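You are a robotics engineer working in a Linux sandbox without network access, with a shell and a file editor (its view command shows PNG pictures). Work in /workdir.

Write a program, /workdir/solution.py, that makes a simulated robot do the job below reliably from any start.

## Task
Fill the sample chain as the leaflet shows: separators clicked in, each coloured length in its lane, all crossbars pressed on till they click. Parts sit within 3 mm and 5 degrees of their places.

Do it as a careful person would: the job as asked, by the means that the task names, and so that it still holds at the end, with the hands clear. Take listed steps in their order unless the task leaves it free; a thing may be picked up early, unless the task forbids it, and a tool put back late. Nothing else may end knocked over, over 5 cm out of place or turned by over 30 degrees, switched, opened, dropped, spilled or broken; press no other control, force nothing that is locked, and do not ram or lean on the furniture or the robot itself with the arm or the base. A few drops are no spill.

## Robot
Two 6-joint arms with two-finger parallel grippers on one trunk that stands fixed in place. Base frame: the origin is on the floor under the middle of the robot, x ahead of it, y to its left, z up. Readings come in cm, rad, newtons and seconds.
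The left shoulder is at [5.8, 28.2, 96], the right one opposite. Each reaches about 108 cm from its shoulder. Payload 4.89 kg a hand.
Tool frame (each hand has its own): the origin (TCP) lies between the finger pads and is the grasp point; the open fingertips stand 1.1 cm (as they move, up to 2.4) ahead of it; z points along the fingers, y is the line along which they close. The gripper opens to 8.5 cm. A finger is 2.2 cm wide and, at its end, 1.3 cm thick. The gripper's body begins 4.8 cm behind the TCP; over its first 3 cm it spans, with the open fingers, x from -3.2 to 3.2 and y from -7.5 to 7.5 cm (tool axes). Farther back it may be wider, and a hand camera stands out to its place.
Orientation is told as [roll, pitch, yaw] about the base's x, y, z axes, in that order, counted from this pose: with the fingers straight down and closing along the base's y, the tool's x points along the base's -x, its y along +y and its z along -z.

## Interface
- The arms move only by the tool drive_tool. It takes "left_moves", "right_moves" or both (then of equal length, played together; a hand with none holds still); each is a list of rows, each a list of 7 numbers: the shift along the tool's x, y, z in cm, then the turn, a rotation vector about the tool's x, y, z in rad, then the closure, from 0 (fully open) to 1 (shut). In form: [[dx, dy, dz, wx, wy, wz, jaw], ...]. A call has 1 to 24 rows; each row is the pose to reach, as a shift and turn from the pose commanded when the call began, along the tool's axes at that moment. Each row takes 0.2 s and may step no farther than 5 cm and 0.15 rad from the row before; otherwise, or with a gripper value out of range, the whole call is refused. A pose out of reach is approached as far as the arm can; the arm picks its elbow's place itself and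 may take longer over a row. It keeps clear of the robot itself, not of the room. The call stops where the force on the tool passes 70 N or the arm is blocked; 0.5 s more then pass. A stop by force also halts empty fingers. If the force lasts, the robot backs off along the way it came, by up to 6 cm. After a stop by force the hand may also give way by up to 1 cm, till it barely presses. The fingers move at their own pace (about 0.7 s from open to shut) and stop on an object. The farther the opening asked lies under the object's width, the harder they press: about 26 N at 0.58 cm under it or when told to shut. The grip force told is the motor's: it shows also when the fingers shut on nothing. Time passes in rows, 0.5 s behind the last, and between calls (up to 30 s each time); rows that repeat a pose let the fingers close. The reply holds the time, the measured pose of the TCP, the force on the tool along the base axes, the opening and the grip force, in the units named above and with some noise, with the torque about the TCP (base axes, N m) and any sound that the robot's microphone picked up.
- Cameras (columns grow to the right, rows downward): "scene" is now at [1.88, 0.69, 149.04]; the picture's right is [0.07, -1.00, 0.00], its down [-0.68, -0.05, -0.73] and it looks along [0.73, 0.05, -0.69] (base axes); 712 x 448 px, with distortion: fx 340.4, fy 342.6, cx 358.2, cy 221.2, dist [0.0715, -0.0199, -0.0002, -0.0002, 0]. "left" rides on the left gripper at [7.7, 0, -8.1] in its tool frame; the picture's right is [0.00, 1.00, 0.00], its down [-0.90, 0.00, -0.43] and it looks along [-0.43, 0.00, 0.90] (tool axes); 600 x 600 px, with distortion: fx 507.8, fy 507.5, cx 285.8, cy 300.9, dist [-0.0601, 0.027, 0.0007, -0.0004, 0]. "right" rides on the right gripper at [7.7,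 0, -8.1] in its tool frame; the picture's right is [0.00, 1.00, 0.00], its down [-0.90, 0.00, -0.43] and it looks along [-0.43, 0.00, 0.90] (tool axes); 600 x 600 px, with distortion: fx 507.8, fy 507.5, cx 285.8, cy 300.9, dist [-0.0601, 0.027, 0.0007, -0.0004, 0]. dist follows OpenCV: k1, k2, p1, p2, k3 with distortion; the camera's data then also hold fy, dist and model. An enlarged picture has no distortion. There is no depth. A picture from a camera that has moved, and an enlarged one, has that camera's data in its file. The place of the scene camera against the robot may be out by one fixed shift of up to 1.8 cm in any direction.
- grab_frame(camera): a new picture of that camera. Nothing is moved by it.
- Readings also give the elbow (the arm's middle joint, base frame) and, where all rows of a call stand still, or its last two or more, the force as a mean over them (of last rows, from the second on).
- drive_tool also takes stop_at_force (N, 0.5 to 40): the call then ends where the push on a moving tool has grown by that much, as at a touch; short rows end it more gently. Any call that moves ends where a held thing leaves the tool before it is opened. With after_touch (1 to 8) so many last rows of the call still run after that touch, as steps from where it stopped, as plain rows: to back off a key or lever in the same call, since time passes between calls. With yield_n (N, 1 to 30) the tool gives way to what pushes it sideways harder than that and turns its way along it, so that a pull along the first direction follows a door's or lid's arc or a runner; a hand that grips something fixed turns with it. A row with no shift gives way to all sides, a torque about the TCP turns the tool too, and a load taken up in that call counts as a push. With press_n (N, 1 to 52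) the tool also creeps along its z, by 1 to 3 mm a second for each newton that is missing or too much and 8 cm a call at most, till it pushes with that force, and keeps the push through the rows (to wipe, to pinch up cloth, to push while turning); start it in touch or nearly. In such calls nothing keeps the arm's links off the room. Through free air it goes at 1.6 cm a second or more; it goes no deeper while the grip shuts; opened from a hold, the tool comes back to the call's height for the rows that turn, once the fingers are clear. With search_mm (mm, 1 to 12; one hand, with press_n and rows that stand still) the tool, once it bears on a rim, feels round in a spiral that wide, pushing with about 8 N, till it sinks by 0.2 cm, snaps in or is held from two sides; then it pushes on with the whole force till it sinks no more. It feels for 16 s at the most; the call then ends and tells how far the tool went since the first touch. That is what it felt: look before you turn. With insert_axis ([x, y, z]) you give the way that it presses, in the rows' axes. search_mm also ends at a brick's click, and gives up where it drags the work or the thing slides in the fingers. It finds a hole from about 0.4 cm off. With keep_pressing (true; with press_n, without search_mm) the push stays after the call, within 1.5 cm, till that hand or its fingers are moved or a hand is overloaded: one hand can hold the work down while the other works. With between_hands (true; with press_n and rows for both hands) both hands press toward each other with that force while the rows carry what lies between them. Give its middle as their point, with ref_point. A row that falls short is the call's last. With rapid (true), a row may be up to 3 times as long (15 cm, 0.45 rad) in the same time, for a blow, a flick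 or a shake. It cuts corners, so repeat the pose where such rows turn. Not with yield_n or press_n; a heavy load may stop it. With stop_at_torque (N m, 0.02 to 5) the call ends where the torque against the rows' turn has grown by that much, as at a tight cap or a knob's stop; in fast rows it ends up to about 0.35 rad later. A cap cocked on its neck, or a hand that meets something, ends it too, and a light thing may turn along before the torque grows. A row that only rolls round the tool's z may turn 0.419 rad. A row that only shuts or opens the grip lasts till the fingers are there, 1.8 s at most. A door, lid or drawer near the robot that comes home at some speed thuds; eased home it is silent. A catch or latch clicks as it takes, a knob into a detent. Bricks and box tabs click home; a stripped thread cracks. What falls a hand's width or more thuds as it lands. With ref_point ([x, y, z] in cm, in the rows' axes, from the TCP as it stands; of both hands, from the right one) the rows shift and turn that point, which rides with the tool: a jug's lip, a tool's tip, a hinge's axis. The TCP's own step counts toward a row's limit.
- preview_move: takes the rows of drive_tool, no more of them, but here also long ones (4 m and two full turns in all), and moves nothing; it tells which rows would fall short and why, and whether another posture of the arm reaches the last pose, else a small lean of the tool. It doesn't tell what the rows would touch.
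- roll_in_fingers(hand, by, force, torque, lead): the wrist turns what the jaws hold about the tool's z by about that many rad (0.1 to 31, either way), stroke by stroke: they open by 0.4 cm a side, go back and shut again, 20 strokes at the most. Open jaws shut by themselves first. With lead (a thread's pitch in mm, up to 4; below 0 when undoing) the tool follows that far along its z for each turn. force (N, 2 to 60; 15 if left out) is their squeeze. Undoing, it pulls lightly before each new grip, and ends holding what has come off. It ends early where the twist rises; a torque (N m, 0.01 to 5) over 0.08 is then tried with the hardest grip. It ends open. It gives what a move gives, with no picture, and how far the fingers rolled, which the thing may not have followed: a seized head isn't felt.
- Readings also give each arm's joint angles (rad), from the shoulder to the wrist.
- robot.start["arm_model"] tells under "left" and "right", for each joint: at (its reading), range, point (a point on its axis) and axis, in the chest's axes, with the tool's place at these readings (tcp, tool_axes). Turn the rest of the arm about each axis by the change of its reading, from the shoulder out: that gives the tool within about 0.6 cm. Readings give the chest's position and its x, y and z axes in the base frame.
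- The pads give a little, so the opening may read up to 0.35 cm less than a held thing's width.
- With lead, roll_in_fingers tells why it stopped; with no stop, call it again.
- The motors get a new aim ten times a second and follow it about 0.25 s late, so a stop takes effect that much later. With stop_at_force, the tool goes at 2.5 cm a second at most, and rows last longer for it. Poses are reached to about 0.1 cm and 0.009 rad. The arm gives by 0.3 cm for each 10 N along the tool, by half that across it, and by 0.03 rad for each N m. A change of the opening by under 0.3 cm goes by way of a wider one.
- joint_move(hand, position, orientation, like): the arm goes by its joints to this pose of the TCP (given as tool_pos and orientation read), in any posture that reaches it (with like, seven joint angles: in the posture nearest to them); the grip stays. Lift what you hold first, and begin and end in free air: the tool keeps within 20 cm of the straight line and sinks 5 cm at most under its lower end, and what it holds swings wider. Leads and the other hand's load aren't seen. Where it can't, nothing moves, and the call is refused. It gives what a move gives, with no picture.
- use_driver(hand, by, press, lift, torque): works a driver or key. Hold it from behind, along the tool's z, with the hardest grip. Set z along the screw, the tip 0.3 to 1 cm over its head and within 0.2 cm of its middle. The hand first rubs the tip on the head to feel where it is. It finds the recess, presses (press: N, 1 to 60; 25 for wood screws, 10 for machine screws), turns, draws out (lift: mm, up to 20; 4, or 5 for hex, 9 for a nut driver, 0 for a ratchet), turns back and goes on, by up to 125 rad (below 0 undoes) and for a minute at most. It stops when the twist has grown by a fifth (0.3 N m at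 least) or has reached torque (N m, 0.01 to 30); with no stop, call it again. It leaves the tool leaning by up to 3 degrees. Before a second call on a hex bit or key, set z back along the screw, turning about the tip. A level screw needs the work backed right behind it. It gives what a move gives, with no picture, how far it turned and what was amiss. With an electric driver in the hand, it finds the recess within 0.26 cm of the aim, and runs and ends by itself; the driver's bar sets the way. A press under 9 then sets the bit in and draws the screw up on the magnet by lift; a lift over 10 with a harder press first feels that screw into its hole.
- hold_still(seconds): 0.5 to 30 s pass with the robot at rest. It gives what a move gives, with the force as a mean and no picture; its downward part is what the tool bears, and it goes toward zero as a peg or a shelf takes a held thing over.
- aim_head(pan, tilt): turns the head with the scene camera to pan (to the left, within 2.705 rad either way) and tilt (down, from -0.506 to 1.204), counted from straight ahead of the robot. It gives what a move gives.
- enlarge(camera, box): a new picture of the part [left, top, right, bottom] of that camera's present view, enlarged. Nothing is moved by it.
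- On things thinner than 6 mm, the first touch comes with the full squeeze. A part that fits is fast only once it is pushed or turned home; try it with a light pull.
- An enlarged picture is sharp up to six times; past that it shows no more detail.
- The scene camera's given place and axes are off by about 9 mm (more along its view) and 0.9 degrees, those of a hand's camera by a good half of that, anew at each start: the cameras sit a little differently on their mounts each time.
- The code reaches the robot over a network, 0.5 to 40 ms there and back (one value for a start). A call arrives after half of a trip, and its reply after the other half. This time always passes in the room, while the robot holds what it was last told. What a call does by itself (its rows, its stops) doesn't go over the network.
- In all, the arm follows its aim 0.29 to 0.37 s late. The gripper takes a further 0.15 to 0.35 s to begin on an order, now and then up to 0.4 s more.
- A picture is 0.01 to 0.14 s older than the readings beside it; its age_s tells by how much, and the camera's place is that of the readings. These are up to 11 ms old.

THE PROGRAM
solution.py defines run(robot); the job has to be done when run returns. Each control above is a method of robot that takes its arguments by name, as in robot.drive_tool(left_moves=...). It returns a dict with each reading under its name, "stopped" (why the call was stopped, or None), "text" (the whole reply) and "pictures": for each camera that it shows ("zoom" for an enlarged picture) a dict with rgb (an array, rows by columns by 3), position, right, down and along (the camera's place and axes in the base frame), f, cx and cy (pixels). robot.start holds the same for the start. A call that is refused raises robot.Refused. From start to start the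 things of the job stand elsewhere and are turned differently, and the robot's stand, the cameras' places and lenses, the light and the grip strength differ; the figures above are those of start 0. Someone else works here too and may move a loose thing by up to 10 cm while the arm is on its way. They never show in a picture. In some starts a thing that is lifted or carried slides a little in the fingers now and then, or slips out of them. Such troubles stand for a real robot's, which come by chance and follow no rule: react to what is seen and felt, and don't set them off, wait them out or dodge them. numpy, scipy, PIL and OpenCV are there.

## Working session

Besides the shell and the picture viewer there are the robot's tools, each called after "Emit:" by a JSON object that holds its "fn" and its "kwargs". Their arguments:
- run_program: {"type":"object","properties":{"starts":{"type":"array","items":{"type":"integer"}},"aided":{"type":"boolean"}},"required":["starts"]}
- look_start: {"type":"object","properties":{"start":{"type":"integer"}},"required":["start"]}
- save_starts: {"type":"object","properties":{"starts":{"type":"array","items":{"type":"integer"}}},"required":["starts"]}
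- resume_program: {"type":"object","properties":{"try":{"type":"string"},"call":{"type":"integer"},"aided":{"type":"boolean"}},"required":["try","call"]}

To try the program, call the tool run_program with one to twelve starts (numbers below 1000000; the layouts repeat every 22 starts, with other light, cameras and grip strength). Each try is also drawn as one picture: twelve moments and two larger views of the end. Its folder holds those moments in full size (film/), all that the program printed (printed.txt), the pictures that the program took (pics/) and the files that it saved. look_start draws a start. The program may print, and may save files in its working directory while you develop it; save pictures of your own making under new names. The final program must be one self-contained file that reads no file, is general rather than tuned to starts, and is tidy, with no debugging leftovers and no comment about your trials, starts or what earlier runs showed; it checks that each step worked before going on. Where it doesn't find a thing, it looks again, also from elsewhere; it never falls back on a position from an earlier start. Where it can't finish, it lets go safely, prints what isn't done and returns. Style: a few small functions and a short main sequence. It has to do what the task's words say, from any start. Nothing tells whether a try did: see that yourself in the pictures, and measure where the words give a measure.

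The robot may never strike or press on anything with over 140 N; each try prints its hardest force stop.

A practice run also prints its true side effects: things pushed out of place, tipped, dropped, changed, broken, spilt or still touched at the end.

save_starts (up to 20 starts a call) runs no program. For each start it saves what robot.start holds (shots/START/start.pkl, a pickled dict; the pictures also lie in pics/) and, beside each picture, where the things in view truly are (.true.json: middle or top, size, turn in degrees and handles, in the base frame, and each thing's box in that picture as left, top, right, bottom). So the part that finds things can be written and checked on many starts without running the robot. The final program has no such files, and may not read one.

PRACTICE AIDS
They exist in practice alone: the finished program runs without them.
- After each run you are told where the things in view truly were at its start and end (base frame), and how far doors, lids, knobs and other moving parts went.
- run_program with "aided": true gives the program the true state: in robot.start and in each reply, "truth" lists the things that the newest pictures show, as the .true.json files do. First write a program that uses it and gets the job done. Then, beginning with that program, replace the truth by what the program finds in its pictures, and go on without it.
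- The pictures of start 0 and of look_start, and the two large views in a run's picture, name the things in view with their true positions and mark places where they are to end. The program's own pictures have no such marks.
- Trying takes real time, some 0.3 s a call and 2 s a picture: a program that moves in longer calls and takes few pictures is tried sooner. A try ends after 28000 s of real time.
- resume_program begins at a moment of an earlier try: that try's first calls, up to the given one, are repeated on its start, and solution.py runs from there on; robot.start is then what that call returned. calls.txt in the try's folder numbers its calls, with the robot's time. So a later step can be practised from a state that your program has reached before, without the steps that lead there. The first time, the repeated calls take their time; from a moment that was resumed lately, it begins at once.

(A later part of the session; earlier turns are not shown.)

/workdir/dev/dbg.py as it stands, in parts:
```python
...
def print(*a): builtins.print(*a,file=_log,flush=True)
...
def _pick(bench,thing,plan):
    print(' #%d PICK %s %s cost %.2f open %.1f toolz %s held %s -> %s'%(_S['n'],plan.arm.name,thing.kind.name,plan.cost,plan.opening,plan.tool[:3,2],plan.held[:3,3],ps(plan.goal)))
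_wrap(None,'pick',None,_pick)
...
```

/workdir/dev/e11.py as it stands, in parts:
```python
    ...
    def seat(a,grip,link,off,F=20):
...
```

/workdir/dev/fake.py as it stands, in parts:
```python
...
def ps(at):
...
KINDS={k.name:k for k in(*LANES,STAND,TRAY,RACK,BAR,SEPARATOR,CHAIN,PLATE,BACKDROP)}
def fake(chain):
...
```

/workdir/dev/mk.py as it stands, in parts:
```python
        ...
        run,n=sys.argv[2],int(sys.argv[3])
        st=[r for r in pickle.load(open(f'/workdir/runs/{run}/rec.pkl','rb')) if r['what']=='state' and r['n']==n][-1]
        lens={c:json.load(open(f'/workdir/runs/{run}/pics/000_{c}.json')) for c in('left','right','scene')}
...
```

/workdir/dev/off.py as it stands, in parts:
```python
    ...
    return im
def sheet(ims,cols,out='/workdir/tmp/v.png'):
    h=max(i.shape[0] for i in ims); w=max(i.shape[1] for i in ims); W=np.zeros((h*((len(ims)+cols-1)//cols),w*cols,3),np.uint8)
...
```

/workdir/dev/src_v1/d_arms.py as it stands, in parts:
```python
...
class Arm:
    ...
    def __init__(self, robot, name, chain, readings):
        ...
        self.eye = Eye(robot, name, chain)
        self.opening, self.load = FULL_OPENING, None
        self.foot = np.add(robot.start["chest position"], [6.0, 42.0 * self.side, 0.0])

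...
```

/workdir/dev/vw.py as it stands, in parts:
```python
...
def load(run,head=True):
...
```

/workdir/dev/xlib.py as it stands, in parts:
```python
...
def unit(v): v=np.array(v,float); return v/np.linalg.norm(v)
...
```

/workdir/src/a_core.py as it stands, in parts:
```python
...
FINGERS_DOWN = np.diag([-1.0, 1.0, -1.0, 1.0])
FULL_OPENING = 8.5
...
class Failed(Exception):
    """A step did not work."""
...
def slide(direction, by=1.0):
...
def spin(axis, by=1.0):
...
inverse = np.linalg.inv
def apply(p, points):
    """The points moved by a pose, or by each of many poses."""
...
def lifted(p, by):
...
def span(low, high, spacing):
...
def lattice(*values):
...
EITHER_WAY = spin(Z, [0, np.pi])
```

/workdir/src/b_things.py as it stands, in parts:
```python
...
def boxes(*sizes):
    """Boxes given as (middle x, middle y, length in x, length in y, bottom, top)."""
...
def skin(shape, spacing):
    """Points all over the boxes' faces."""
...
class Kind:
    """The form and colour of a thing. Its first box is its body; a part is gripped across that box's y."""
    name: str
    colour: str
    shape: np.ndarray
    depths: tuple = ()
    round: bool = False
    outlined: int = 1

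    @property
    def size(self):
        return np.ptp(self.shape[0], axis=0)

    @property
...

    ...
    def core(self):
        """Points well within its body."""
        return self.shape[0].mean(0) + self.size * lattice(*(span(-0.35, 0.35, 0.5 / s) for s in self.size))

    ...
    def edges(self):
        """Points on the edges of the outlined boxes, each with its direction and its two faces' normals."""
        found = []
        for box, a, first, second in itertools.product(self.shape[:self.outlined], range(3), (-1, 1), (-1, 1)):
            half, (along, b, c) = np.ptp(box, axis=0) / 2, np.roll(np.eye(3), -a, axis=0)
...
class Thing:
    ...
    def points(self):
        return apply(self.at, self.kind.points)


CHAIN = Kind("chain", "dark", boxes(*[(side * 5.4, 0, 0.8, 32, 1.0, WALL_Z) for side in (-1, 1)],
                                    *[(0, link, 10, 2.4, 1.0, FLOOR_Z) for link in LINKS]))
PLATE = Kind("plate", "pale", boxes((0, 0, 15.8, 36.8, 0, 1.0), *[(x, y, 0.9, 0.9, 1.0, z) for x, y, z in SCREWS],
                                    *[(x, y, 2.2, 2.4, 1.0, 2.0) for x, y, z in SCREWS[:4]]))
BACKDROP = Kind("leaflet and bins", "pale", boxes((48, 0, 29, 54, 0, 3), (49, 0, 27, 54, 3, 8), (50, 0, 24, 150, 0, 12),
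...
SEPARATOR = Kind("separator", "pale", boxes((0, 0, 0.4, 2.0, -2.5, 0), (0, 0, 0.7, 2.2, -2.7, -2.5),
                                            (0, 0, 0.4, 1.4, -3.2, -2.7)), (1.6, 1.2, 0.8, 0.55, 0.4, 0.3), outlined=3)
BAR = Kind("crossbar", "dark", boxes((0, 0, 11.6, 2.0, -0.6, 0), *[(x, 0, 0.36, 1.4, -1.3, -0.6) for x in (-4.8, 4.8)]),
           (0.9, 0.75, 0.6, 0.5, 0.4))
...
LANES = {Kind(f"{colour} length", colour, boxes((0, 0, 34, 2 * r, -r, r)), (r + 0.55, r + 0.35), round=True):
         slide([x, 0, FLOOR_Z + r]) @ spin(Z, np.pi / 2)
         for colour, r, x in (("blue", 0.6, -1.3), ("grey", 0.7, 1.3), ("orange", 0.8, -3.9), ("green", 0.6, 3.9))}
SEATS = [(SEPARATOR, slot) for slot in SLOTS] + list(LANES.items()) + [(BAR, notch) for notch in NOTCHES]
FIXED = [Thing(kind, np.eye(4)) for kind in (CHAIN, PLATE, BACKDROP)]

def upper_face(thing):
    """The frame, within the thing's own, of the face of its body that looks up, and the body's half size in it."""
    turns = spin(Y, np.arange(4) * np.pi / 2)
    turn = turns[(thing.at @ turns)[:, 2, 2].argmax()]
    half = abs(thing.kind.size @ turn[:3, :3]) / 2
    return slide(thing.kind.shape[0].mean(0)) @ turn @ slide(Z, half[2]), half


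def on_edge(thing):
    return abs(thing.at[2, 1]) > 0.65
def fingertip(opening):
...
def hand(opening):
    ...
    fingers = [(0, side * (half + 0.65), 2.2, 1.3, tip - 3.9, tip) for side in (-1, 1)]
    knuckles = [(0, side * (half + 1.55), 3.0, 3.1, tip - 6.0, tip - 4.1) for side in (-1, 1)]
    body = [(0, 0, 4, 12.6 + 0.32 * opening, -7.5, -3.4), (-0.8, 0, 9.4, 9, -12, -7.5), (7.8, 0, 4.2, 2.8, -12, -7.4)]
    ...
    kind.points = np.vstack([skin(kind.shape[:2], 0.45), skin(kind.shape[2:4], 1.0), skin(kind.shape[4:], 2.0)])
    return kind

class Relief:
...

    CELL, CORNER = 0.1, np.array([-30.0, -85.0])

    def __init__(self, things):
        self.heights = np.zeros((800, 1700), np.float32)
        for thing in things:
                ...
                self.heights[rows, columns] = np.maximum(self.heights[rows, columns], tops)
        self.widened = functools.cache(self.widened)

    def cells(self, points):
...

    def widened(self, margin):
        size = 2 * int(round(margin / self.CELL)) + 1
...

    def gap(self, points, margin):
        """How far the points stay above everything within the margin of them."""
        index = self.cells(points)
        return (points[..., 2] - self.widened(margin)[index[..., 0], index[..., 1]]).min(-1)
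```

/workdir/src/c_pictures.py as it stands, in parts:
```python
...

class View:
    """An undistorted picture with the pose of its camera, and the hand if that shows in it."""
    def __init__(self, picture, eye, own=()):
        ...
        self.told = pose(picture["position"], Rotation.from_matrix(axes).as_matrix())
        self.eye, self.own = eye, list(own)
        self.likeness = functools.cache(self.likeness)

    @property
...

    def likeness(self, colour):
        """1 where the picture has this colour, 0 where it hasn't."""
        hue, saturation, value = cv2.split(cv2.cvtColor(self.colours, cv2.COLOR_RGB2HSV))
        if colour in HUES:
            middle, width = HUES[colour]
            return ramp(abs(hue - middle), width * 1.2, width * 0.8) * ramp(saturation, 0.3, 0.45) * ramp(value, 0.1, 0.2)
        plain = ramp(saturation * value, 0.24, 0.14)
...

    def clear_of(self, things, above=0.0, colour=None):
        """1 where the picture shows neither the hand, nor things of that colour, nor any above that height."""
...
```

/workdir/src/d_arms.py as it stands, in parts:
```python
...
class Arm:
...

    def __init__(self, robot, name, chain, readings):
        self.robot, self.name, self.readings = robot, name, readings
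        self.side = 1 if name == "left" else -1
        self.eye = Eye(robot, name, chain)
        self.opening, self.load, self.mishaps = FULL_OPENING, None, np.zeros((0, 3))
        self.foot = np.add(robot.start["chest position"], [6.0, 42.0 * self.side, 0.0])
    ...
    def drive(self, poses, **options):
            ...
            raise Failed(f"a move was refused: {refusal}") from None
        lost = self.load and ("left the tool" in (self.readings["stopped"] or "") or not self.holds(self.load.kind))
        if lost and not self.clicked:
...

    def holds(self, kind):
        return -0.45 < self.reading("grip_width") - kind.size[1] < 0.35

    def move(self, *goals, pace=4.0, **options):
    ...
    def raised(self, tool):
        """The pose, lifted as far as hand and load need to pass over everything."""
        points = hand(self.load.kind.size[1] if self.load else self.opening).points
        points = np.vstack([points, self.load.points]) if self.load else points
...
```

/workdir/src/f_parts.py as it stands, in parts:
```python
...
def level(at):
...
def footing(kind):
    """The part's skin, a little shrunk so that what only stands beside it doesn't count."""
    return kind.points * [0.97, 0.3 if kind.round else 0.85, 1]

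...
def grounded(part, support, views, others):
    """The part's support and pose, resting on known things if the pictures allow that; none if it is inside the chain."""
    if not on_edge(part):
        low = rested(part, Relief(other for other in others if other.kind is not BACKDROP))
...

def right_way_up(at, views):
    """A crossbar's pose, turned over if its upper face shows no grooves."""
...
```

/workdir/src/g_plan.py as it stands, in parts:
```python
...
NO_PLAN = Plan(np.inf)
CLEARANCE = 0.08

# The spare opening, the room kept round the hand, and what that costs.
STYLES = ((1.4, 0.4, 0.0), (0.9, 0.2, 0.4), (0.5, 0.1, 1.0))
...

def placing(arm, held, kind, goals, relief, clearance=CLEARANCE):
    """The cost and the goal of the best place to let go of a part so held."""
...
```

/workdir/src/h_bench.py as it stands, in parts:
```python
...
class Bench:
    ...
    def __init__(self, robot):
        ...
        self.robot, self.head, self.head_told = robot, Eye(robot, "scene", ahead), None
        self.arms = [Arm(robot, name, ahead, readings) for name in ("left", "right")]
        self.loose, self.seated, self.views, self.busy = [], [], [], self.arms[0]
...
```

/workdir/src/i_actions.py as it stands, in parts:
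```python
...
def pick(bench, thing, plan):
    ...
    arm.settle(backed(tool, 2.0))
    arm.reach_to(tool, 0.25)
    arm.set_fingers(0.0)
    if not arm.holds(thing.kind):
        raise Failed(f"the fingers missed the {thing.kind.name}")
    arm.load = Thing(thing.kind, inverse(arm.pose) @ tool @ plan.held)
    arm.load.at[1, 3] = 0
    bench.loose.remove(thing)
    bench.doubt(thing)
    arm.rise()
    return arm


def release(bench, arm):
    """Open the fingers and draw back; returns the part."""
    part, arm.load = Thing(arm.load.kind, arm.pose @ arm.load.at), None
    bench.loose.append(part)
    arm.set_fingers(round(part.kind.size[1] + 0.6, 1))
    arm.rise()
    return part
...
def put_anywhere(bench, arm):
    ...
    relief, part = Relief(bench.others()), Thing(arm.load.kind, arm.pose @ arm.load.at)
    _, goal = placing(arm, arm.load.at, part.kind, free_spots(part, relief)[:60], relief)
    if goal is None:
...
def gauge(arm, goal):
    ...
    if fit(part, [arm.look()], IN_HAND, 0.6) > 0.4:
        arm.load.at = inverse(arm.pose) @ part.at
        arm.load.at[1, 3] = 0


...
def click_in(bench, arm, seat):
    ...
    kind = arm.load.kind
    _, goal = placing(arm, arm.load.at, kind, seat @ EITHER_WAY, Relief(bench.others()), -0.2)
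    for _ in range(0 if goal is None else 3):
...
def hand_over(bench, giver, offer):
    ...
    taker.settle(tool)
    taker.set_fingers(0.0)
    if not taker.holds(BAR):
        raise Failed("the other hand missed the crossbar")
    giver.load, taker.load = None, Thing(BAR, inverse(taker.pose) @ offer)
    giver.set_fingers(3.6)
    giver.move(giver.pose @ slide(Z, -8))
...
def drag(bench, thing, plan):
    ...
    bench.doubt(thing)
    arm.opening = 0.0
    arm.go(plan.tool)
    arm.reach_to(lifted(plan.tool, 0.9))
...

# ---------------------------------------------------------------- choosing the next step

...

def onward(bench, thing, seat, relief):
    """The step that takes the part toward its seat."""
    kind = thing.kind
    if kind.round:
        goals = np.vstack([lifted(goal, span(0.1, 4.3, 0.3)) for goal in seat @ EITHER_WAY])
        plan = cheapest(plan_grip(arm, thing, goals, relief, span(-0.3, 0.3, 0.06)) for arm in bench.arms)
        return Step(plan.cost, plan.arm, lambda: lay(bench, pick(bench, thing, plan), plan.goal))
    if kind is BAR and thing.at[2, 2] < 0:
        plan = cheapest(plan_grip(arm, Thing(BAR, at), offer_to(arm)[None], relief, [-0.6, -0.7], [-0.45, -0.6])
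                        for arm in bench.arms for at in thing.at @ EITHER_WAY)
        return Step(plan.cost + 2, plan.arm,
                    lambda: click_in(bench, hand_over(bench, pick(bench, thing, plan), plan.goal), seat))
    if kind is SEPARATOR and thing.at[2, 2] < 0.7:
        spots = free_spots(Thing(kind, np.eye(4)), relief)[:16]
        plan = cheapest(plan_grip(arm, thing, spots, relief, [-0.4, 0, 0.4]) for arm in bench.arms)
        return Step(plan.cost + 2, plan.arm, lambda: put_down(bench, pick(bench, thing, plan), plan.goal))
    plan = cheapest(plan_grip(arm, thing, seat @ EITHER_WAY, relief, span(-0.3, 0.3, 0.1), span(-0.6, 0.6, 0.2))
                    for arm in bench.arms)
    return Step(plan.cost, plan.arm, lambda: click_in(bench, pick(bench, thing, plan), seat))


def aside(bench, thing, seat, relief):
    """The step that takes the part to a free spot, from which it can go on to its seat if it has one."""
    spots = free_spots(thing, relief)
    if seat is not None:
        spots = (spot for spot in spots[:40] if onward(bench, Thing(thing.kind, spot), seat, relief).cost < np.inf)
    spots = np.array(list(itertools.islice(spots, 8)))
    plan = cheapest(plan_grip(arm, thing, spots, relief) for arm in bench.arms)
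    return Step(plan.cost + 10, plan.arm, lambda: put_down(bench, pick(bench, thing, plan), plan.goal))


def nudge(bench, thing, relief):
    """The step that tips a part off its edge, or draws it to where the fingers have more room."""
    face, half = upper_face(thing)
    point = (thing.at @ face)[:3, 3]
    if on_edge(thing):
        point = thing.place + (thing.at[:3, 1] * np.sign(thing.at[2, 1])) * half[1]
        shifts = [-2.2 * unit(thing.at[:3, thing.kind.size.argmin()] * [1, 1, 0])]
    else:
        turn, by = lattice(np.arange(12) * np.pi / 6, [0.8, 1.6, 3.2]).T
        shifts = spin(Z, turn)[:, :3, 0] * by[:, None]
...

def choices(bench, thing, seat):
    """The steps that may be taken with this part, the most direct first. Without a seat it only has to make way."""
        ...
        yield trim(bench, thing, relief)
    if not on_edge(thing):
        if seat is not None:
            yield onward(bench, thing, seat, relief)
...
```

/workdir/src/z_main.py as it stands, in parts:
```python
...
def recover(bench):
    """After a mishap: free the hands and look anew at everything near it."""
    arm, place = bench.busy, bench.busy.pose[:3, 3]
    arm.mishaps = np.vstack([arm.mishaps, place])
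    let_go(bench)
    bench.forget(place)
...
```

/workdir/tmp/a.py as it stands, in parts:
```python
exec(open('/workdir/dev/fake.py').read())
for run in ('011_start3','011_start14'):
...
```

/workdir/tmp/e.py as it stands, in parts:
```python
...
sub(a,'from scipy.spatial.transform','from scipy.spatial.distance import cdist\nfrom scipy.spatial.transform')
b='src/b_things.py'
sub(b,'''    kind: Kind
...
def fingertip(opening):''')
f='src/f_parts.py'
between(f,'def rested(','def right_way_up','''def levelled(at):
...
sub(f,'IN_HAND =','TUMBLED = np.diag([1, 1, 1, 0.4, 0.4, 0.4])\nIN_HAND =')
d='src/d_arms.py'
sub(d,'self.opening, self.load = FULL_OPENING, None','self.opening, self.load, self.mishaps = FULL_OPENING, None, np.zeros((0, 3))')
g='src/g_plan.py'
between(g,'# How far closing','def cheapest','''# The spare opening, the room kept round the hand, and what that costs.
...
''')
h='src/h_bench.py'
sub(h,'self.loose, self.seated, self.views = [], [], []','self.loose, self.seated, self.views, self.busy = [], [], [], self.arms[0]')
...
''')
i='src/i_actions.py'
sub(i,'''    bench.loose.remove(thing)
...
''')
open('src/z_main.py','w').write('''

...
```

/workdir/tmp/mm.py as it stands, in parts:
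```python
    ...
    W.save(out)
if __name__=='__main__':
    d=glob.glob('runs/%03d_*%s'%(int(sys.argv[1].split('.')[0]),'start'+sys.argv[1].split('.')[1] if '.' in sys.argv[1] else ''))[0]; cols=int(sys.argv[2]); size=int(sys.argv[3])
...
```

```bash
cd /workdir && cp -r src dev/src_v3 && cat > tmp/p1.py <<'E'
import sys; sys.path.insert(0,'/workdir/tmp')
from ed import *
B='src/b_things.py'
sub(B,'''    """The form and colour of a thing. Its first box is its body; a part is gripped across that box's y."""
    name: str
    colour: str
    shape: np.ndarray
    depths: tuple = ()
    round: bool = False
    outlined: int = 1

    @property
    def size(self):
        return np.ptp(self.shape[0], axis=0)
''','''    """The form and colour of a thing. Its first boxes make its body; a part has depths at which it is gripped."""
    name: str
    colour: str
    shape: np.ndarray
    depths: tuple = ()
    round: bool = False
    body: int = 1

    @property
    def size(self):
        return np.ptp(self.shape[:self.body], axis=(0, 1))

    @property
    def middle(self):
        return self.shape[:self.body, 0].min(0) + self.size / 2
''')
sub(B,'return self.shape[0].mean(0) + self.size * lattice','return self.middle + self.size * lattice')
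sub(B,'edges of the outlined boxes','edges of its body')
sub(B,'self.shape[:self.outlined]','self.shape[:self.body]')
sub(B,'''        return apply(self.at, self.kind.points)
''','''        return apply(self.at, self.kind.points)

    @property
    def width(self):
        """Its size along y, the line along which the fingers close if it is in the tool's frame."""
        return round(self.kind.size[abs(self.at[1, :3]).argmax()], 1)
''')
sub(B,'''(0, 0, 0.4, 1.4, -3.2, -2.7)), (1.6, 1.2, 0.8, 0.55, 0.4, 0.3), outlined=3)''','''(0, 0, 0.4, 1.4, -3.2, -2.7)),
                 (1.6, 1.2, 0.9, 0.7, 0.55, 0.45, 0.35, 0.12, 0.01), body=3)''')
between(B,'def upper_face','def on_edge','''def upper_face(thing):
    """The frame, within the thing's own, of the face of its body that looks up, and the body's half size in it."""
    turns = np.vstack([spin(Y, np.arange(4) * np.pi / 2), spin(X, [-np.pi / 2, np.pi / 2])])
    turn = turns[(thing.at @ turns)[:, 2, 2].argmax()]
    half = abs(thing.kind.size @ turn[:3, :3]) / 2
    return slide(thing.kind.middle) @ turn @ slide(Z, half[2]), half


''')
between(B,'    knuckles = [','    return kind','''    knuckles = [(0, side * (half + 2.55), 2.6, 2.5, tip - 4.5, tip - min(2.45 + opening / 4, 3.25)) for side in (-1, 1)]
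    links = [(0, side * (half + 1.55), 3.6, 3.1, tip - 6.0, tip - 3.7) for side in (-1, 1)]
    body = [(0, 0, 4, 12.6 + 0.32 * opening, -7.5, -3.4), (-0.8, 0, 9.4, 9, -12, -7.5), (7.8, 0, 4.2, 2.8, -12, -7.4)]
    kind = Kind("hand", "dark", boxes(*fingers, *knuckles, *links, *body))
    kind.points = np.vstack([skin(kind.shape[:2], 0.45), skin(kind.shape[2:6], 0.9), skin(kind.shape[6:], 2.0)])
''')
sub(B,'''np.array([-30.0, -85.0])''','''np.array([-20.0, -72.0])''')
sub(B,'''self.heights = np.zeros((800, 1700), np.float32)''','''self.heights, self.widened = np.zeros((640, 1440), np.float32), {}''')
sub(B,'''        self.widened = functools.cache(self.widened)
''','')
between(B,'    def widened',None,'''    def gap(self, points, margin):
        """How far the points stay above everything within the margin of them."""
        index, size = self.cells(points), 2 * int(round(margin / self.CELL)) + 1
        if size not in self.widened:
            self.widened[size] = cv2.dilate(self.heights, np.ones((size, size), np.uint8))
        return (points[..., 2] - self.widened[size][index[..., 0], index[..., 1]]).min(-1)
''')

C='src/c_pictures.py'
sub(C,'''        self.eye, self.own = eye, list(own)
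        self.likeness = functools.cache(self.likeness)
''','''        self.eye, self.own, self.likenesses = eye, list(own), {}
''')
between(C,'    def likeness','    def clear_of','''    def likeness(self, colour):
        if colour not in self.likenesses:
            self.likenesses[colour] = likeness(self.colours, colour)
        return self.likenesses[colour]

''')
sub(C,'''class View:''','''def likeness(picture, colour):
    """1 where the picture has this colour, 0 where it hasn't."""
    hue, saturation, value = cv2.split(cv2.cvtColor(picture, cv2.COLOR_RGB2HSV))
    if colour in HUES:
        middle, width = HUES[colour]
        return ramp(abs(hue - middle), width * 1.2, width * 0.8) * ramp(saturation, 0.3, 0.45) * ramp(value, 0.1, 0.2)
    plain = ramp(saturation * value, 0.24, 0.14)
    if colour == "dark":
        return plain * ramp(value, 0.62, 0.46)
    return plain * (ramp(value, 0.08, 0.2) * ramp(value, 0.8, 0.66) if colour == "grey" else ramp(value, 0.2, 0.32))


class View:''')

D='src/d_arms.py'
sub(D,'def __init__(self, robot, name, chain, readings):\n        self.robot, self.name, self.readings = robot, name, readings','def __init__(self, robot, name, chain, readings, tried):\n        self.robot, self.name, self.readings, self.tried = robot, name, readings, tried')
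sub(D,'self.opening, self.load, self.mishaps = FULL_OPENING, None, np.zeros((0, 3))','self.opening, self.load = FULL_OPENING, None')
sub(D,'not self.holds(self.load.kind))','not self.holds(self.load))')
sub(D,'''    def holds(self, kind):
        return -0.45 < self.reading("grip_width") - kind.size[1] < 0.35
''','''    def holds(self, load):
        return -0.5 < self.reading("grip_width") - load.width < 0.15

    def take(self, kind, at):
        """Note that the part at that pose sits midway between the fingers."""
        held = inverse(self.pose) @ at
        self.load = Thing(kind, slide(Y, -apply(held, kind.middle)[1]) @ held)

    def grip(self, kind, at):
        self.set_fingers(0.0)
        if not self.holds(Thing(kind, inverse(self.pose) @ at)):
            raise Failed(f"the fingers missed the {kind.name}")
        self.take(kind, at)

    def reluctance(self, tools):
        """The cost of doing once more what has come to nothing at these places."""
        return 3.0 * sum(np.linalg.norm(tools[:, :3, 3] - place, axis=1) < 1.0 for place in self.tried)
''')
sub(D,'hand(self.load.kind.size[1] if self.load else self.opening)','hand(self.load.width if self.load else self.opening)')

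F='src/f_parts.py'
sub(F,'''    return kind.points * [0.97, 0.3 if kind.round else 0.85, 1]''','''    return kind.middle + (kind.points - kind.middle) * [0.97, 0.3 if kind.round else 0.88, 0.97]''')
between(F,'    if not on_edge(part):','def right_way_up','''    relief = Relief(others)
    low = rested(part, relief)
    low_support, low = best_fit(part.kind, [low], views, level(low), others, 0.4)
    if low_support > support - (0 if on_edge(part) else 0.15):
        return low_support, low
    return support * (Relief(FIXED).gap(apply(part.at, footing(part.kind)), 0) > -0.5), part.at


''')
sub(F,'''    relief = Relief(others)
    low = rested(part, relief)''','''    low = rested(part, Relief(others))''')

G='src/g_plan.py'
between(G,'def placing',None,'''def placing(arm, load, goals, relief, clearance=CLEARANCE):
    """The cost and the goal of the best place to let go of a part so held."""
    tools = goals @ inverse(load.at)
    cost = arm.strain(tools) + 0.6 * (goals[:, 2, 3] - goals[:, 2, 3].min())
    points = np.vstack([hand(load.width).points, hand(round(load.width + 0.6, 1)).points])
    for k in np.argsort(cost)[:np.isfinite(cost).sum()]:
        if relief.gap(apply(tools[k], points), 0.2) > clearance:
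            return cost[k], goals[k]
    return np.inf, None


def grips_on(kind, face, half, shares, tilts):
    """Tool poses in the part's frame that pinch it across this face, how deep the pads get hold of it, and a cost."""
    alongs = np.unique(np.round(np.multiply(shares, half[0] * 2)) / 2)
    along, _, depth = lattice(alongs, tilts, kind.depths).T
    grips = (face @ slide(X, alongs)[:, None] @ pinch(2 * half[1], *lattice(tilts, kind.depths).T)).reshape(-1, 4, 4)
    flanks = apply(inverse(face), kind.points)
    bite = depth
    for flank in (flanks[side * flanks[:, 1] > half[1] - 0.2] for side in (-1, 1)):
        points = apply(inverse(grips) @ face, flank)
        touched = (points[..., 2] < fingertip(2 * half[1])) & (abs(points[..., 0]) < 1.1)
        bite = np.minimum(bite, depth + np.where(touched, flank[:, 2], -np.inf).max(1))
    return grips, bite, 0.04 * along ** 2 + 1.2 * np.log(kind.depths[0] / np.maximum(bite, 0.01))


def plan_pinch(arm, thing, goals, relief, face, half, shares, tilts, least_bite):
    """The best way to take the part to one of the goals, pinched across this face."""
    kind, width = thing.kind, round(2 * half[1], 1)
    grips, bite, cost = grips_on(kind, face, half, shares, tilts)
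    n, flip, roll = lattice(range(len(grips)), [0, np.pi], span(-0.6, 0.6, 0.2) if kind.round else [-0.2, 0, 0.2]).T
    grips, bite, cost = grips[n.astype(int)] @ spin(Z, flip), bite[n.astype(int)], cost[n.astype(int)]
    axis = face @ slide(Z, -half[2])
    tools = thing.at @ axis @ spin(X, roll) @ inverse(axis) @ grips
    cost += arm.strain(tools) + abs(roll) * (0.5 if kind.round else 3) + arm.reluctance(tools)
    cost[bite - (0 if kind.round else abs(roll) * half[1]) < least_bite] = np.inf
    least = cost + np.min([arm.strain(goal @ grips) for goal in goals], axis=0)
    best = NO_PLAN
    for spare, room, price in STYLES:
        opening = round(width + spare, 1)
        for batch in np.array_split(np.argsort(least), len(least) // 100 + 1):
            batch = batch[price + least[batch] < min(best.cost - 0.3, TOO_DEAR)]
            batch = batch[relief.gap(apply(tools[batch], hand(opening).points), room) > CLEARANCE]
            for k in batch[relief.gap(apply(tools[batch], hand(round(width + 0.1, 1)).points), 0) > CLEARANCE][:25]:
                extra, goal = placing(arm, Thing(kind, inverse(grips[k])), goals, relief)
                if goal is not None:
                    extra += 0.02 * half[0] * abs(arm.posture(tools[k])[1] - arm.posture(goal @ grips[k])[1])
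                    best = cheapest([best, Plan(price + cost[k] + extra, arm, tools[k], inverse(grips[k]), opening, goal)])
    return best


def plan_grip(arms, thing, goals, relief, shares=span(-0.8, 0.8, 0.1), tilts=span(-0.8, 0.8, 0.2), least_bite=0.2):
    """The best way for one of the arms to take the part, at these shares of its half length, to one of the goals."""
    face, half = upper_face(thing)
    if not len(goals) or relief.gap(apply(thing.at @ face, lattice(span(-half[0], half[0], 0.4), [0], [0])), 0) < -0.8:
        return NO_PLAN
    ways = [(face, half)]
    if thing.kind is SEPARATOR and not upright(thing):
        ways.append((face @ spin(Z, np.pi / 2), half[[1, 0, 2]]))
    tilts = [tilt for tilt in tilts if abs(tilt) < 0.5 or not thing.kind.round]
    return cheapest(plan_pinch(arm, thing, goals, relief, *way, shares, tilts, least_bite) for arm in arms for way in ways)


def free_spots(thing, relief):
    """Poses of the part, with the same face up, on bare bench with room all round; the handiest first."""
    kind, attitude = thing.kind, pose(axes=upper_face(thing)[0][:3, :3].T)
    x, y, yaw = lattice(span(-11, 25, 2), span(-60, 60, 2), np.arange(4) * np.pi / 2).T
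    corners = skin(kind.shape, 2.0)
    spots = slide(X, x) @ slide(Y, y) @ spin(Z, yaw) @ lifted(attitude, -apply(attitude, corners)[:, 2].min())
    points = apply(spots, corners) * [1, 1, 0]
    inside = (points[..., 0].min(1) > (-6 if kind.round else -12.5)) & (abs(points[..., 1]).max(1) < 64)
    order = np.argsort(np.hypot(2 * x, y) + 6 * np.maximum(-4 - x, 0))
    return spots[order][((relief.gap(points, 2.2) >= 0) & inside)[order]]


def plan_drag(arm, point, travel, relief):
    """How to set the shut fingertips on that point so that they can travel that way."""
    yaw, lean, x, y = lattice(np.arange(12) * np.pi / 6, [0, -0.35, 0.35, -0.7, 0.7], *[span(-1.2, 1.2, 0.3)] * 2).T
    tools = (slide(point) @ slide(X, x) @ slide(Y, y) @ spin(Z, yaw) @ spin(Y, lean) @ FINGERS_DOWN
             @ slide(X, 1.1 * np.sign(lean)) @ slide(Z, -fingertip(0)))
    cost = arm.strain(tools) + x ** 2 + y ** 2 + abs(lean) + arm.reluctance(tools) / 3
    cost[(lean != 0) & (np.hypot(x, y) > 0.35)] = np.inf
    for batch in np.array_split(np.argsort(cost)[:np.isfinite(cost).sum()], 12):
        for share in (0, 1, 0.5):
            batch = batch[relief.gap(apply(slide(travel, share) @ tools[batch], hand(0.0).points), 0.1) > CLEARANCE]
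        for k in batch[:1]:
            return Plan(cost[k], arm, tools[k], goal=slide(travel) @ tools[k])
    return NO_PLAN
''')
sub(G,'CLEARANCE = 0.08\n','CLEARANCE = 0.08\nTOO_DEAR = 12.0\n')
sub(B,'''def on_edge(thing):''','''def upright(thing):
    return thing.at[2, 2] > 0.7


def on_edge(thing):''')

H='src/h_bench.py'
sub(H,'''        self.arms = [Arm(robot, name, ahead, readings) for name in ("left", "right")]''','''        self.tried = []
        self.arms = [Arm(robot, name, ahead, readings, self.tried) for name in ("left", "right")]''')

I='src/i_actions.py'
between(I,'    arm.reach_to(tool, 0.25)','def release','''    arm.reach_to(tool, 0.25)
    if Relief(bench.others(thing)).gap(apply(tool, hand(plan.opening).points), 0) < 0.2:
        arm.move(lifted(tool, -0.35), pace=0.1, stop_at_force=1.5)
    arm.grip(thing.kind, tool @ plan.held)
    bench.loose.remove(thing)
    bench.doubt(thing)
    arm.rise()
    return arm


''')
sub(I,'''    part, arm.load = Thing(arm.load.kind, arm.pose @ arm.load.at), None
    bench.loose.append(part)
    arm.set_fingers(round(part.kind.size[1] + 0.6, 1))
''','''    part, width, arm.load = Thing(arm.load.kind, arm.pose @ arm.load.at), arm.load.width, None
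    bench.loose.append(part)
    arm.set_fingers(round(width + 0.6, 1))
''')
sub(I,'placing(arm, arm.load.at, part.kind, free_spots','placing(arm, arm.load, free_spots')
sub(I,'''        arm.load.at = inverse(arm.pose) @ part.at
        arm.load.at[1, 3] = 0
''','''        arm.take(part.kind, part.at)
''')
sub(I,'placing(arm, arm.load.at, kind, seat @','placing(arm, arm.load, seat @')
sub(I,'''    taker.set_fingers(0.0)
    if not taker.holds(BAR):
        raise Failed("the other hand missed the crossbar")
    giver.load, taker.load = None, Thing(BAR, inverse(taker.pose) @ offer)
''','''    taker.grip(BAR, offer)
    giver.load = None
''')
between(I,'    arm.opening = 0.0\n','# ---------------------------------------------------------------- choosing','''    bench.tried.append(plan.tool[:3, 3])
    arm.opening = 0.0
    arm.go(plan.tool)
    touched = arm.move(lifted(plan.tool, 0.9), pace=0.4, stop_at_force=2)
    if touched or arm.move(lifted(plan.tool, -0.5), pace=0.1, stop_at_force=2):
        start, end = lifted(np.array([plan.tool, plan.goal]), arm.pose[2, 3] - plan.tool[2, 3] - 0.1)
        arm.move(start, start)
        arm.move(end, end, pace=0.15, stop_at_force=12)
        thing.at = slide(arm.pose[:3, 3] - start[:3, 3], 0.8) @ thing.at
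    arm.rise()


''')
between(I,'def onward','def choices','''def onward(bench, thing, seat, relief):
    """The step that takes the part toward its seat."""
    kind = thing.kind
    if kind.round:
        goals = np.vstack([lifted(goal, span(0.1, 4.3, 0.3)) for goal in seat @ EITHER_WAY])
        plan = plan_grip(bench.arms, thing, goals, relief, span(-0.3, 0.3, 0.06))
        return Step(plan.cost, plan.arm, lambda: lay(bench, pick(bench, thing, plan), plan.goal))
    if upright(thing):
        plan = plan_grip(bench.arms, thing, seat @ EITHER_WAY, relief, span(-0.3, 0.3, 0.1), span(-0.6, 0.6, 0.2))
        return Step(plan.cost, plan.arm, lambda: click_in(bench, pick(bench, thing, plan), seat))
    if kind is SEPARATOR:
        plan = plan_grip(bench.arms, thing, free_spots(Thing(kind, np.eye(4)), relief)[:16], relief, span(-0.6, 0.6, 0.3))
        return Step(plan.cost + 2, plan.arm, lambda: put_down(bench, pick(bench, thing, plan), plan.goal))
    plan = cheapest(plan_grip([arm], Thing(BAR, at), offer_to(arm)[None], relief, [-0.6, -0.7], [-0.45, -0.6])
                    for arm in bench.arms for at in thing.at @ EITHER_WAY)
    return Step(plan.cost + 2, plan.arm, lambda: click_in(bench, hand_over(bench, pick(bench, thing, plan), plan.goal), seat))


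def aside(bench, thing, seat, relief):
    """The step that takes the part to a free spot, from which it can go on to its seat if it has one."""
    spots = free_spots(thing, relief)
    if seat is not None:
        spots = (spot for spot in spots[:40] if onward(bench, Thing(thing.kind, spot), seat, relief).cost < np.inf)
    plan = plan_grip(bench.arms, thing, np.array(list(itertools.islice(spots, 6))), relief, least_bite=0.0)
    return Step(plan.cost + 10, plan.arm, lambda: put_down(bench, pick(bench, thing, plan), plan.goal))


def helpful_shifts(bench, thing, relief):
    """The ways in which the part can slide, first those after which the fingers can take it."""
    ways, lengths = spin(Z, np.arange(12) * np.pi / 6)[:, None, :3, 0], span(0.4, 3.6, 0.4)
    slope = np.linalg.norm((thing.at @ upper_face(thing)[0])[:2, 2])
    shifts, points = ways * lengths[:, None], apply(thing.at, footing(thing.kind))
    free = relief.gap(points + shifts[:, :, None], 0) > min(0, relief.gap(points, 0)) - 0.2 - slope * lengths
    shifts = shifts[:, ::2][np.cumprod(free, axis=1)[:, ::2] > 0]

    def cost(shift):
        moved = Thing(thing.kind, rested(Thing(thing.kind, slide(shift) @ thing.at), relief))
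        plan = plan_grip([bench.nearest(moved.place)], moved, lifted(moved.at, [8]), relief,
                         span(-0.8, 0.8, 0.4), span(-0.6, 0.6, 0.3), least_bite=0.0)
        return min(plan.cost, TOO_DEAR) - 0.1 * np.linalg.norm(shift)

    return sorted(shifts, key=cost)


def nudge(bench, thing, relief):
    """The step that tips a crossbar off its edge, or draws a part to where the fingers have more room."""
    point = (thing.at @ upper_face(thing)[0])[:3, 3]
    if thing.kind is BAR and on_edge(thing):
        shifts = [-2.2 * unit(thing.at[:3, 2] * [1, 1, 0])]
    else:
        shifts = helpful_shifts(bench, thing, relief)
    plans = (cheapest(plan_drag(arm, point, shift, relief) for arm in bench.arms) for shift in shifts)
    plan = next((plan for plan in plans if plan.arm), NO_PLAN)
    return Step(plan.cost + 20, plan.arm, lambda: drag(bench, thing, plan))


''')
sub(I,'    if not on_edge(thing):\n','    if not (thing.kind is BAR and on_edge(thing)):\n')
sub('src/z_main.py','''    arm, place = bench.busy, bench.busy.pose[:3, 3]
    arm.mishaps = np.vstack([arm.mishaps, place])
''','''    place = bench.busy.pose[:3, 3]
    bench.tried.append(place)
''')
E
python3 tmp/p1.py && grep -n "size\[1\]\|mishaps\|outlined" src/*.py; cat > tmp/t1.py <<'E'
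exec(open('/workdir/dev/fake.py').read())
import resource
def state_bench(run,k):
    st=[r for r in pickle.load(open(f'/workdir/runs/{run}/rec.pkl','rb')) if r['what']=='state'][k]
    b=fake(st['cal']['left'][0]); b.loose,b.seated=([Thing(KINDS[n],at,True) for n,at in st[k]] for k in('loose','seated'))
    for t in b.seated: t.at=min((s for k,s in SEATS if k is t.kind),key=lambda s:abs(s-t.at).sum())
    return b
LOG=[]
def pick(bench,thing,plan):
    print('  PICK',plan.arm.name,thing.kind.name,ps(thing.at),'cost %.2f open %.1f'%(plan.cost,plan.opening),'toolz',plan.tool[:3,2],'held',plan.held[:3,3],'->',ps(plan.goal))
    bench.loose.remove(thing); plan.arm.load=Thing(thing.kind,plan.held); return plan.arm
def put_down(bench,arm,goal): bench.loose.append(Thing(arm.load.kind,goal,True))
def click_in(bench,arm,seat): bench.seated.append(Thing(arm.load.kind,seat))
def lay(bench,arm,goal): bench.loose.append(Thing(arm.load.kind,LANES[arm.load.kind].copy(),True))
def hand_over(bench,arm,offer): return arm
def drag(bench,thing,plan):
    print('  DRAG',plan.arm.name,thing.kind.name,ps(thing.at),'tool',ps(plan.tool),'by',plan.goal[:3,3]-plan.tool[:3,3]); bench.tried.append(plan.tool[:3,3])
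    if thing.kind is BAR and on_edge(thing): thing.at=levelled(thing.at)@slide(Z,-.6)@spin(X,np.pi)
    thing.at=slide(plan.goal[:3,3]-plan.tool[:3,3])@thing.at; thing.at=rested(thing,Relief(bench.others(thing)))
def play(b,n=40):
    for k in range(n):
        if not b.empty_seats(): print('DONE'); return
        t=time.time()
        try: advance(b)
        except Failed as e: print('FAILED',e); return
        if time.time()-t>2: print('     %.1fs'%(time.time()-t))
if __name__=='__main__':
  for run in sys.argv[1:]:
    print('==',run); t=time.time(); play(state_bench(run,0)); print('total %.0fs rss %.0f'%(time.time()-t,resource.getrusage(0).ru_maxrss/1e3))
E
OMP_NUM_THREADS=1 python3 tmp/t1.py 017_start6 017_start8 017_start18 2>&1 | cut -c1-230
```

```text
src/i_actions.py:104:    tool = min(offer @ pinch(BAR.size[1], [0.45], 0.9) @ EITHER_WAY, key=taker.strain)
== 017_start6
  PICK right crossbar (-6.3 -20.5 1.8 | yaw 43 xz 0.11 yz -0.00 zz 0.99) cost 0.34 open 3.4 toolz [-0.07 -0.06 -1.  ] held [-1.52  0.    1.4 ] -> (-5.0 -22.0 1.3 | yaw 0 xz 0.00 yz 0.00 zz 1.00)
  PICK right crossbar (1.4 -12.8 2.3 | yaw 90 xz 0.00 yz -0.01 zz 1.00) cost 1.87 open 3.4 toolz [ 0.01  0.39 -0.92] held [-2.56  0.    2.97] -> (-3.0 36.0 1.3 | yaw 0 xz 0.00 yz 0.00 zz 1.00)
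  PICK right separator (1.8 22.6 3.9 | yaw 18 xz -0.00 yz -0.00 zz 1.00) cost 0.24 open 3.6 toolz [ 0.19  0.06 -0.98] held [-0.08  0.    1.  ] -> (2.6 -5.6 4.3 | yaw 0 xz 0.00 yz 0.00 zz 1.00)
     2.6s
  PICK left separator (8.7 30.7 3.9 | yaw 18 xz -0.00 yz -0.00 zz 1.00) cost 0.41 open 3.6 toolz [ 0.19  0.06 -0.98] held [-0.08  0.    1.  ] -> (0.0 -5.6 4.3 | yaw 0 xz 0.00 yz 0.00 zz 1.00)
     2.1s
  PICK left separator (4.4 29.3 3.9 | yaw 18 xz -0.00 yz -0.00 zz 1.00) cost 0.26 open 3.6 toolz [ 0.19  0.06 -0.98] held [-0.08  0.    1.  ] -> (-2.6 -5.6 4.3 | yaw 0 xz 0.00 yz 0.00 zz 1.00)
  PICK left separator (0.1 27.9 3.9 | yaw 18 xz -0.00 yz -0.00 zz 1.00) cost 0.12 open 3.6 toolz [-0. -0. -1.] held [-0.   0.   0.8] -> (2.6 5.6 4.3 | yaw 0 xz 0.00 yz 0.00 zz 1.00)
  PICK left separator (10.4 25.3 3.9 | yaw 18 xz -0.00 yz -0.00 zz 1.00) cost 0.01 open 3.6 toolz [-0. -0. -1.] held [-0.   0.   0.8] -> (0.0 5.6 4.3 | yaw 0 xz 0.00 yz 0.00 zz 1.00)
  PICK left separator (6.1 24.0 3.9 | yaw 18 xz -0.00 yz -0.00 zz 1.00) cost 0.01 open 3.6 toolz [-0. -0. -1.] held [-0.   0.   0.8] -> (-2.6 5.6 4.3 | yaw 0 xz 0.00 yz 0.00 zz 1.00)
  PICK right grey length (20.5 -1.8 2.3 | yaw 94 xz 0.00 yz 0.00 zz 1.00) cost 2.00 open 2.3 toolz [ 0.18  0.22 -0.96] held [-0.87  0.    2.26] -> (1.3 0.0 3.0 | yaw 90 xz 0.00 yz 0.00 zz 1.00)
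     4.5s
  PICK right blue length (24.1 -1.5 2.0 | yaw 94 xz -0.00 yz 0.00 zz 1.00) cost 2.48 open 2.6 toolz [ 0.37  0.23 -0.9 ] held [0.11 0.   2.06] -> (-1.3 0.0 3.8 | yaw 90 xz 0.00 yz 0.00 zz 1.00)
     4.0s
  PICK right green length (13.3 -2.3 2.1 | yaw 94 xz 0.00 yz 0.00 zz 1.00) cost 2.94 open 2.1 toolz [ 0.2   0.02 -0.98] held [-0.    0.    1.87] -> (3.9 0.0 5.9 | yaw 90 xz 0.00 yz 0.00 zz 1.00)
     3.0s
  PICK right orange length (16.9 -2.0 2.1 | yaw 94 xz -0.02 yz 0.00 zz 1.00) cost 2.63 open 3.0 toolz [ 0.2  -0.   -0.98] held [-0.    0.    1.87] -> (-3.9 0.0 5.8 | yaw 90 xz 0.00 yz 0.00 zz 1.00)
  PICK right crossbar (-5.0 -22.0 1.3 | yaw 0 xz 0.00 yz 0.00 zz 1.00) cost 0.30 open 3.4 toolz [-0.2   0.   -0.98] held [0.93 0.   1.9 ] -> (0.0 -5.6 5.0 | yaw 0 xz 0.00 yz 0.00 zz 1.00)
  PICK left crossbar (-3.0 36.0 1.3 | yaw 0 xz 0.00 yz 0.00 zz 1.00) cost 0.33 open 3.4 toolz [ 0.2   0.   -0.98] held [-0.93  0.    1.9 ] -> (0.0 5.6 5.0 | yaw 0 xz 0.00 yz 0.00 zz 1.00)
  PICK right crossbar (-0.5 -35.9 2.4 | yaw 84 xz 0.22 yz 0.03 zz 0.97) cost 0.41 open 3.4 toolz [-0.02  0.03 -1.  ] held [-1.42 -0.    2.  ] -> (0.0 0.0 5.0 | yaw 180 xz 0.00 yz 0.00 zz 1.00)
  PICK right crossbar (5.0 -28.4 2.4 | yaw 89 xz -0.00 yz 0.00 zz 1.00) cost 0.54 open 3.4 toolz [-0.   -0.2  -0.98] held [-1.42 -0.    2.  ] -> (0.0 11.2 5.0 | yaw 180 xz 0.00 yz 0.00 zz 1.00)
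  PICK right crossbar (25.3 -33.5 0.7 | yaw 109 xz -0.00 yz -0.01 zz -1.00) cost 5.74 open 3.4 toolz [ 0.33 -0.48 -0.81] held [-2.03  0.    4.36] -> (-2.0 0.0 14.0 | yaw 0 xz 1.00 yz 0.00 zz 0.00)
DONE
total 31s rss 215
== 017_start8
  PICK left separator (3.5 29.9 3.9 | yaw 167 xz 0.00 yz -0.00 zz 1.00) cost 0.01 open 3.6 toolz [-0.  0. -1.] held [ 0.  -0.   0.8] -> (2.6 -5.6 4.3 | yaw 180 xz 0.00 yz 0.00 zz 1.00)
     2.9s
  PICK left separator (-0.9 30.9 3.9 | yaw 167 xz 0.00 yz -0.00 zz 1.00) cost 0.01 open 3.6 toolz [-0.  0. -1.] held [ 0.  -0.   0.8] -> (0.0 -5.6 4.3 | yaw 180 xz 0.00 yz 0.00 zz 1.00)
     2.1s
  PICK left separator (-5.2 31.9 3.9 | yaw 167 xz 0.00 yz -0.00 zz 1.00) cost 0.01 open 3.6 toolz [-0.  0. -1.] held [ 0.  -0.   0.8] -> (-2.6 -5.6 4.3 | yaw 180 xz 0.00 yz 0.00 zz 1.00)
  PICK left separator (4.8 35.4 3.9 | yaw 167 xz 0.00 yz -0.00 zz 1.00) cost 0.01 open 3.6 toolz [-0.  0. -1.] held [ 0.  -0.   0.8] -> (2.6 5.6 4.3 | yaw 180 xz 0.00 yz 0.00 zz 1.00)
  PICK left separator (0.4 36.4 3.9 | yaw 167 xz 0.00 yz -0.00 zz 1.00) cost 0.01 open 3.6 toolz [-0.  0. -1.] held [ 0.  -0.   0.8] -> (0.0 5.6 4.3 | yaw 180 xz 0.00 yz 0.00 zz 1.00)
  PICK left separator (-4.0 37.4 3.9 | yaw 167 xz 0.00 yz -0.00 zz 1.00) cost 0.01 open 3.6 toolz [-0.  0. -1.] held [ 0.  -0.   0.8] -> (-2.6 5.6 4.3 | yaw 180 xz 0.00 yz 0.00 zz 1.00)
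  PICK right grey length (20.3 0.7 2.2 | yaw 77 xz 0.00 yz 0.00 zz 1.00) cost 1.80 open 2.3 toolz [ 0.24  0.15 -0.96] held [-1.85  0.    2.46] -> (1.3 0.0 3.0 | yaw 90 xz 0.00 yz 0.00 zz 1.00)
     5.6s
  PICK right blue length (23.8 -0.3 2.1 | yaw 76 xz -0.00 yz 0.00 zz 1.00) cost 2.27 open 2.6 toolz [ 0.42  0.1  -0.9 ] held [-0.87  0.    2.26] -> (-1.3 0.0 3.8 | yaw 90 xz 0.00 yz 0.00 zz 1.00)
     5.0s
  PICK left orange length (16.8 1.6 2.3 | yaw 76 xz 0.00 yz 0.00 zz 1.00) cost 2.97 open 2.5 toolz [ 0.19 -0.04 -0.98] held [0.   0.   1.87] -> (-3.9 0.0 5.8 | yaw 90 xz 0.00 yz 0.00 zz 1.00)
     4.4s
  PICK right green length (13.3 2.4 2.2 | yaw 76 xz 0.01 yz 0.00 zz 1.00) cost 2.59 open 2.6 toolz [ 0.19 -0.04 -0.98] held [-1.    0.    1.87] -> (3.9 0.0 5.9 | yaw 90 xz 0.00 yz 0.00 zz 1.00)
     3.4s
  PICK right crossbar (12.6 -41.6 1.3 | yaw 157 xz -0.00 yz 0.00 zz 1.00) cost 0.29 open 3.4 toolz [-0.18  0.08 -0.98] held [0.93 0.   1.9 ] -> (0.0 -5.6 5.0 | yaw 180 xz 0.00 yz 0.00 zz 1.00)
  PICK right crossbar (-7.8 -24.7 1.6 | yaw 1 xz 0.06 yz -0.02 zz 1.00) cost 0.32 open 3.4 toolz [-0.14 -0.02 -0.99] held [-1.52  0.    1.4 ] -> (0.0 5.6 5.0 | yaw 0 xz 0.00 yz 0.00 zz 1.00)
  PICK right crossbar (14.0 -29.9 2.4 | yaw 89 xz 0.00 yz -0.00 zz 1.00) cost 0.22 open 3.4 toolz [ 0.  0. -1.] held [0.  0.  1.5] -> (0.0 0.0 5.0 | yaw 180 xz 0.00 yz 0.00 zz 1.00)
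  PICK right crossbar (24.4 -25.8 1.3 | yaw 144 xz 0.00 yz -0.00 zz 1.00) cost 0.54 open 3.4 toolz [ 0.16 -0.12 -0.98] held [-0.93 -0.    1.9 ] -> (0.0 11.2 5.0 | yaw 180 xz 0.00 yz 0.00 zz 1.00)
  PICK right crossbar (-1.6 -30.1 1.7 | yaw 168 xz 0.00 yz -0.00 zz 1.00) cost 2.34 open 2.9 toolz [ 0.15 -0.23 -0.96] held [0.34 0.   2.15] -> (0.0 -11.2 5.0 | yaw 180 xz 0.00 yz 0.00 zz 1.00)
DONE
total 36s rss 215
== 017_start18
  PICK right crossbar (-1.1 -18.8 1.8 | yaw 38 xz 0.11 yz 0.00 zz 0.99) cost 0.26 open 3.4 toolz [-0.07 -0.06 -1.  ] held [0.93 0.   1.9 ] -> (3.0 -22.0 1.3 | yaw 0 xz 0.00 yz 0.00 zz 1.00)
  PICK left separator (1.8 22.0 3.9 | yaw 167 xz 0.00 yz -0.00 zz 1.00) cost 0.01 open 3.6 toolz [-0.  0. -1.] held [ 0.  -0.   0.8] -> (2.6 -5.6 4.3 | yaw 180 xz 0.00 yz 0.00 zz 1.00)
     4.4s
  PICK left separator (-2.6 23.0 3.9 | yaw 167 xz 0.00 yz -0.00 zz 1.00) cost 0.01 open 3.6 toolz [-0.  0. -1.] held [ 0.  -0.   0.8] -> (0.0 -5.6 4.3 | yaw 180 xz 0.00 yz 0.00 zz 1.00)
     2.2s
  PICK left separator (-7.0 24.0 3.9 | yaw 167 xz 0.00 yz -0.00 zz 1.00) cost 0.01 open 3.6 toolz [-0.  0. -1.] held [ 0.  -0.   0.8] -> (-2.6 -5.6 4.3 | yaw 180 xz 0.00 yz 0.00 zz 1.00)
  PICK left separator (3.0 27.5 3.9 | yaw 167 xz 0.00 yz -0.00 zz 1.00) cost 0.01 open 3.6 toolz [-0.  0. -1.] held [ 0.  -0.   0.8] -> (2.6 5.6 4.3 | yaw 180 xz 0.00 yz 0.00 zz 1.00)
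  PICK left separator (-1.4 28.5 3.9 | yaw 167 xz 0.00 yz -0.00 zz 1.00) cost 0.01 open 3.6 toolz [-0.  0. -1.] held [ 0.  -0.   0.8] -> (0.0 5.6 4.3 | yaw 180 xz 0.00 yz 0.00 zz 1.00)
  PICK left separator (-5.8 29.5 3.9 | yaw 167 xz 0.00 yz -0.00 zz 1.00) cost 0.01 open 3.6 toolz [-0.  0. -1.] held [ 0.  -0.   0.8] -> (-2.6 5.6 4.3 | yaw 180 xz 0.00 yz 0.00 zz 1.00)
  PICK left grey length (20.7 6.9 2.3 | yaw 103 xz 0.00 yz 0.00 zz 1.00) cost 1.26 open 2.3 toolz [ 0.19  0.05 -0.98] held [-1.   -0.    1.87] -> (1.3 0.0 3.0 | yaw 90 xz 0.00 yz 0.00 zz 1.00)
     5.1s
  PICK left blue length (24.3 7.7 2.1 | yaw 103 xz 0.00 yz 0.00 zz 1.00) cost 1.74 open 2.6 toolz [ 0.38  0.09 -0.92] held [-1.   -0.    1.87] -> (-1.3 0.0 3.8 | yaw 90 xz 0.00 yz 0.00 zz 1.00)
     4.5s
  PICK left green length (13.7 5.3 2.2 | yaw 103 xz 0.00 yz 0.00 zz 1.00) cost 2.69 open 2.1 toolz [-0.  0. -1.] held [ 0.   -0.    1.87] -> (3.9 0.0 5.9 | yaw 90 xz 0.00 yz 0.00 zz 1.00)
     4.1s
  PICK left orange length (17.2 6.1 2.3 | yaw 103 xz 0.00 yz 0.00 zz 1.00) cost 2.32 open 3.0 toolz [ 0.19  0.05 -0.98] held [0.   0.   1.87] -> (-3.9 0.0 5.8 | yaw 90 xz 0.00 yz 0.00 zz 1.00)
     2.4s
  PICK right crossbar (3.0 -22.0 1.3 | yaw 0 xz 0.00 yz 0.00 zz 1.00) cost 0.31 open 3.4 toolz [-0.2   0.   -0.98] held [0.93 0.   1.9 ] -> (0.0 -5.6 5.0 | yaw 0 xz 0.00 yz 0.00 zz 1.00)
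     2.0s
  PICK right crossbar (16.7 -37.0 2.2 | yaw 88 xz 0.19 yz 0.00 zz 0.98) cost 0.63 open 3.4 toolz [-0.   -0.01 -1.  ] held [1.56 0.   1.55] -> (0.0 5.6 5.0 | yaw 180 xz 0.00 yz 0.00 zz 1.00)
  PICK right crossbar (22.5 -16.4 1.3 | yaw 161 xz 0.00 yz -0.00 zz 1.00) cost 0.68 open 3.4 toolz [ 0.19 -0.06 -0.98] held [-1.42 -0.    2.  ] -> (0.0 0.0 5.0 | yaw 180 xz 0.00 yz 0.00 zz 1.00)
  PICK right crossbar (26.4 -33.1 1.5 | yaw 151 xz 0.05 yz 0.00 zz 1.00) cost 0.77 open 3.4 toolz [ 0.13 -0.07 -0.99] held [-0.44 -0.    1.8 ] -> (0.0 11.2 5.0 | yaw 180 xz 0.00 yz 0.00 zz 1.00)
  DRAG right crossbar (6.3 -36.6 0.4 | yaw 11 xz -0.00 yz -0.00 zz -1.00) tool (6.3 -36.3 3.4 | yaw 180 xz 0.00 yz 0.00 zz -1.00) by [-3.6  0.   0. ]
     4.1s
  PICK right crossbar (2.7 -36.6 0.4 | yaw 11 xz 0.00 yz -0.00 zz -1.00) cost 5.30 open 2.9 toolz [ 0.55  0.1  -0.83] held [-2.57  0.    4.55] -> (-2.0 0.0 14.0 | yaw 0 xz 1.00 yz 0.00 zz 0.00)
DONE
total 39s rss 219
```

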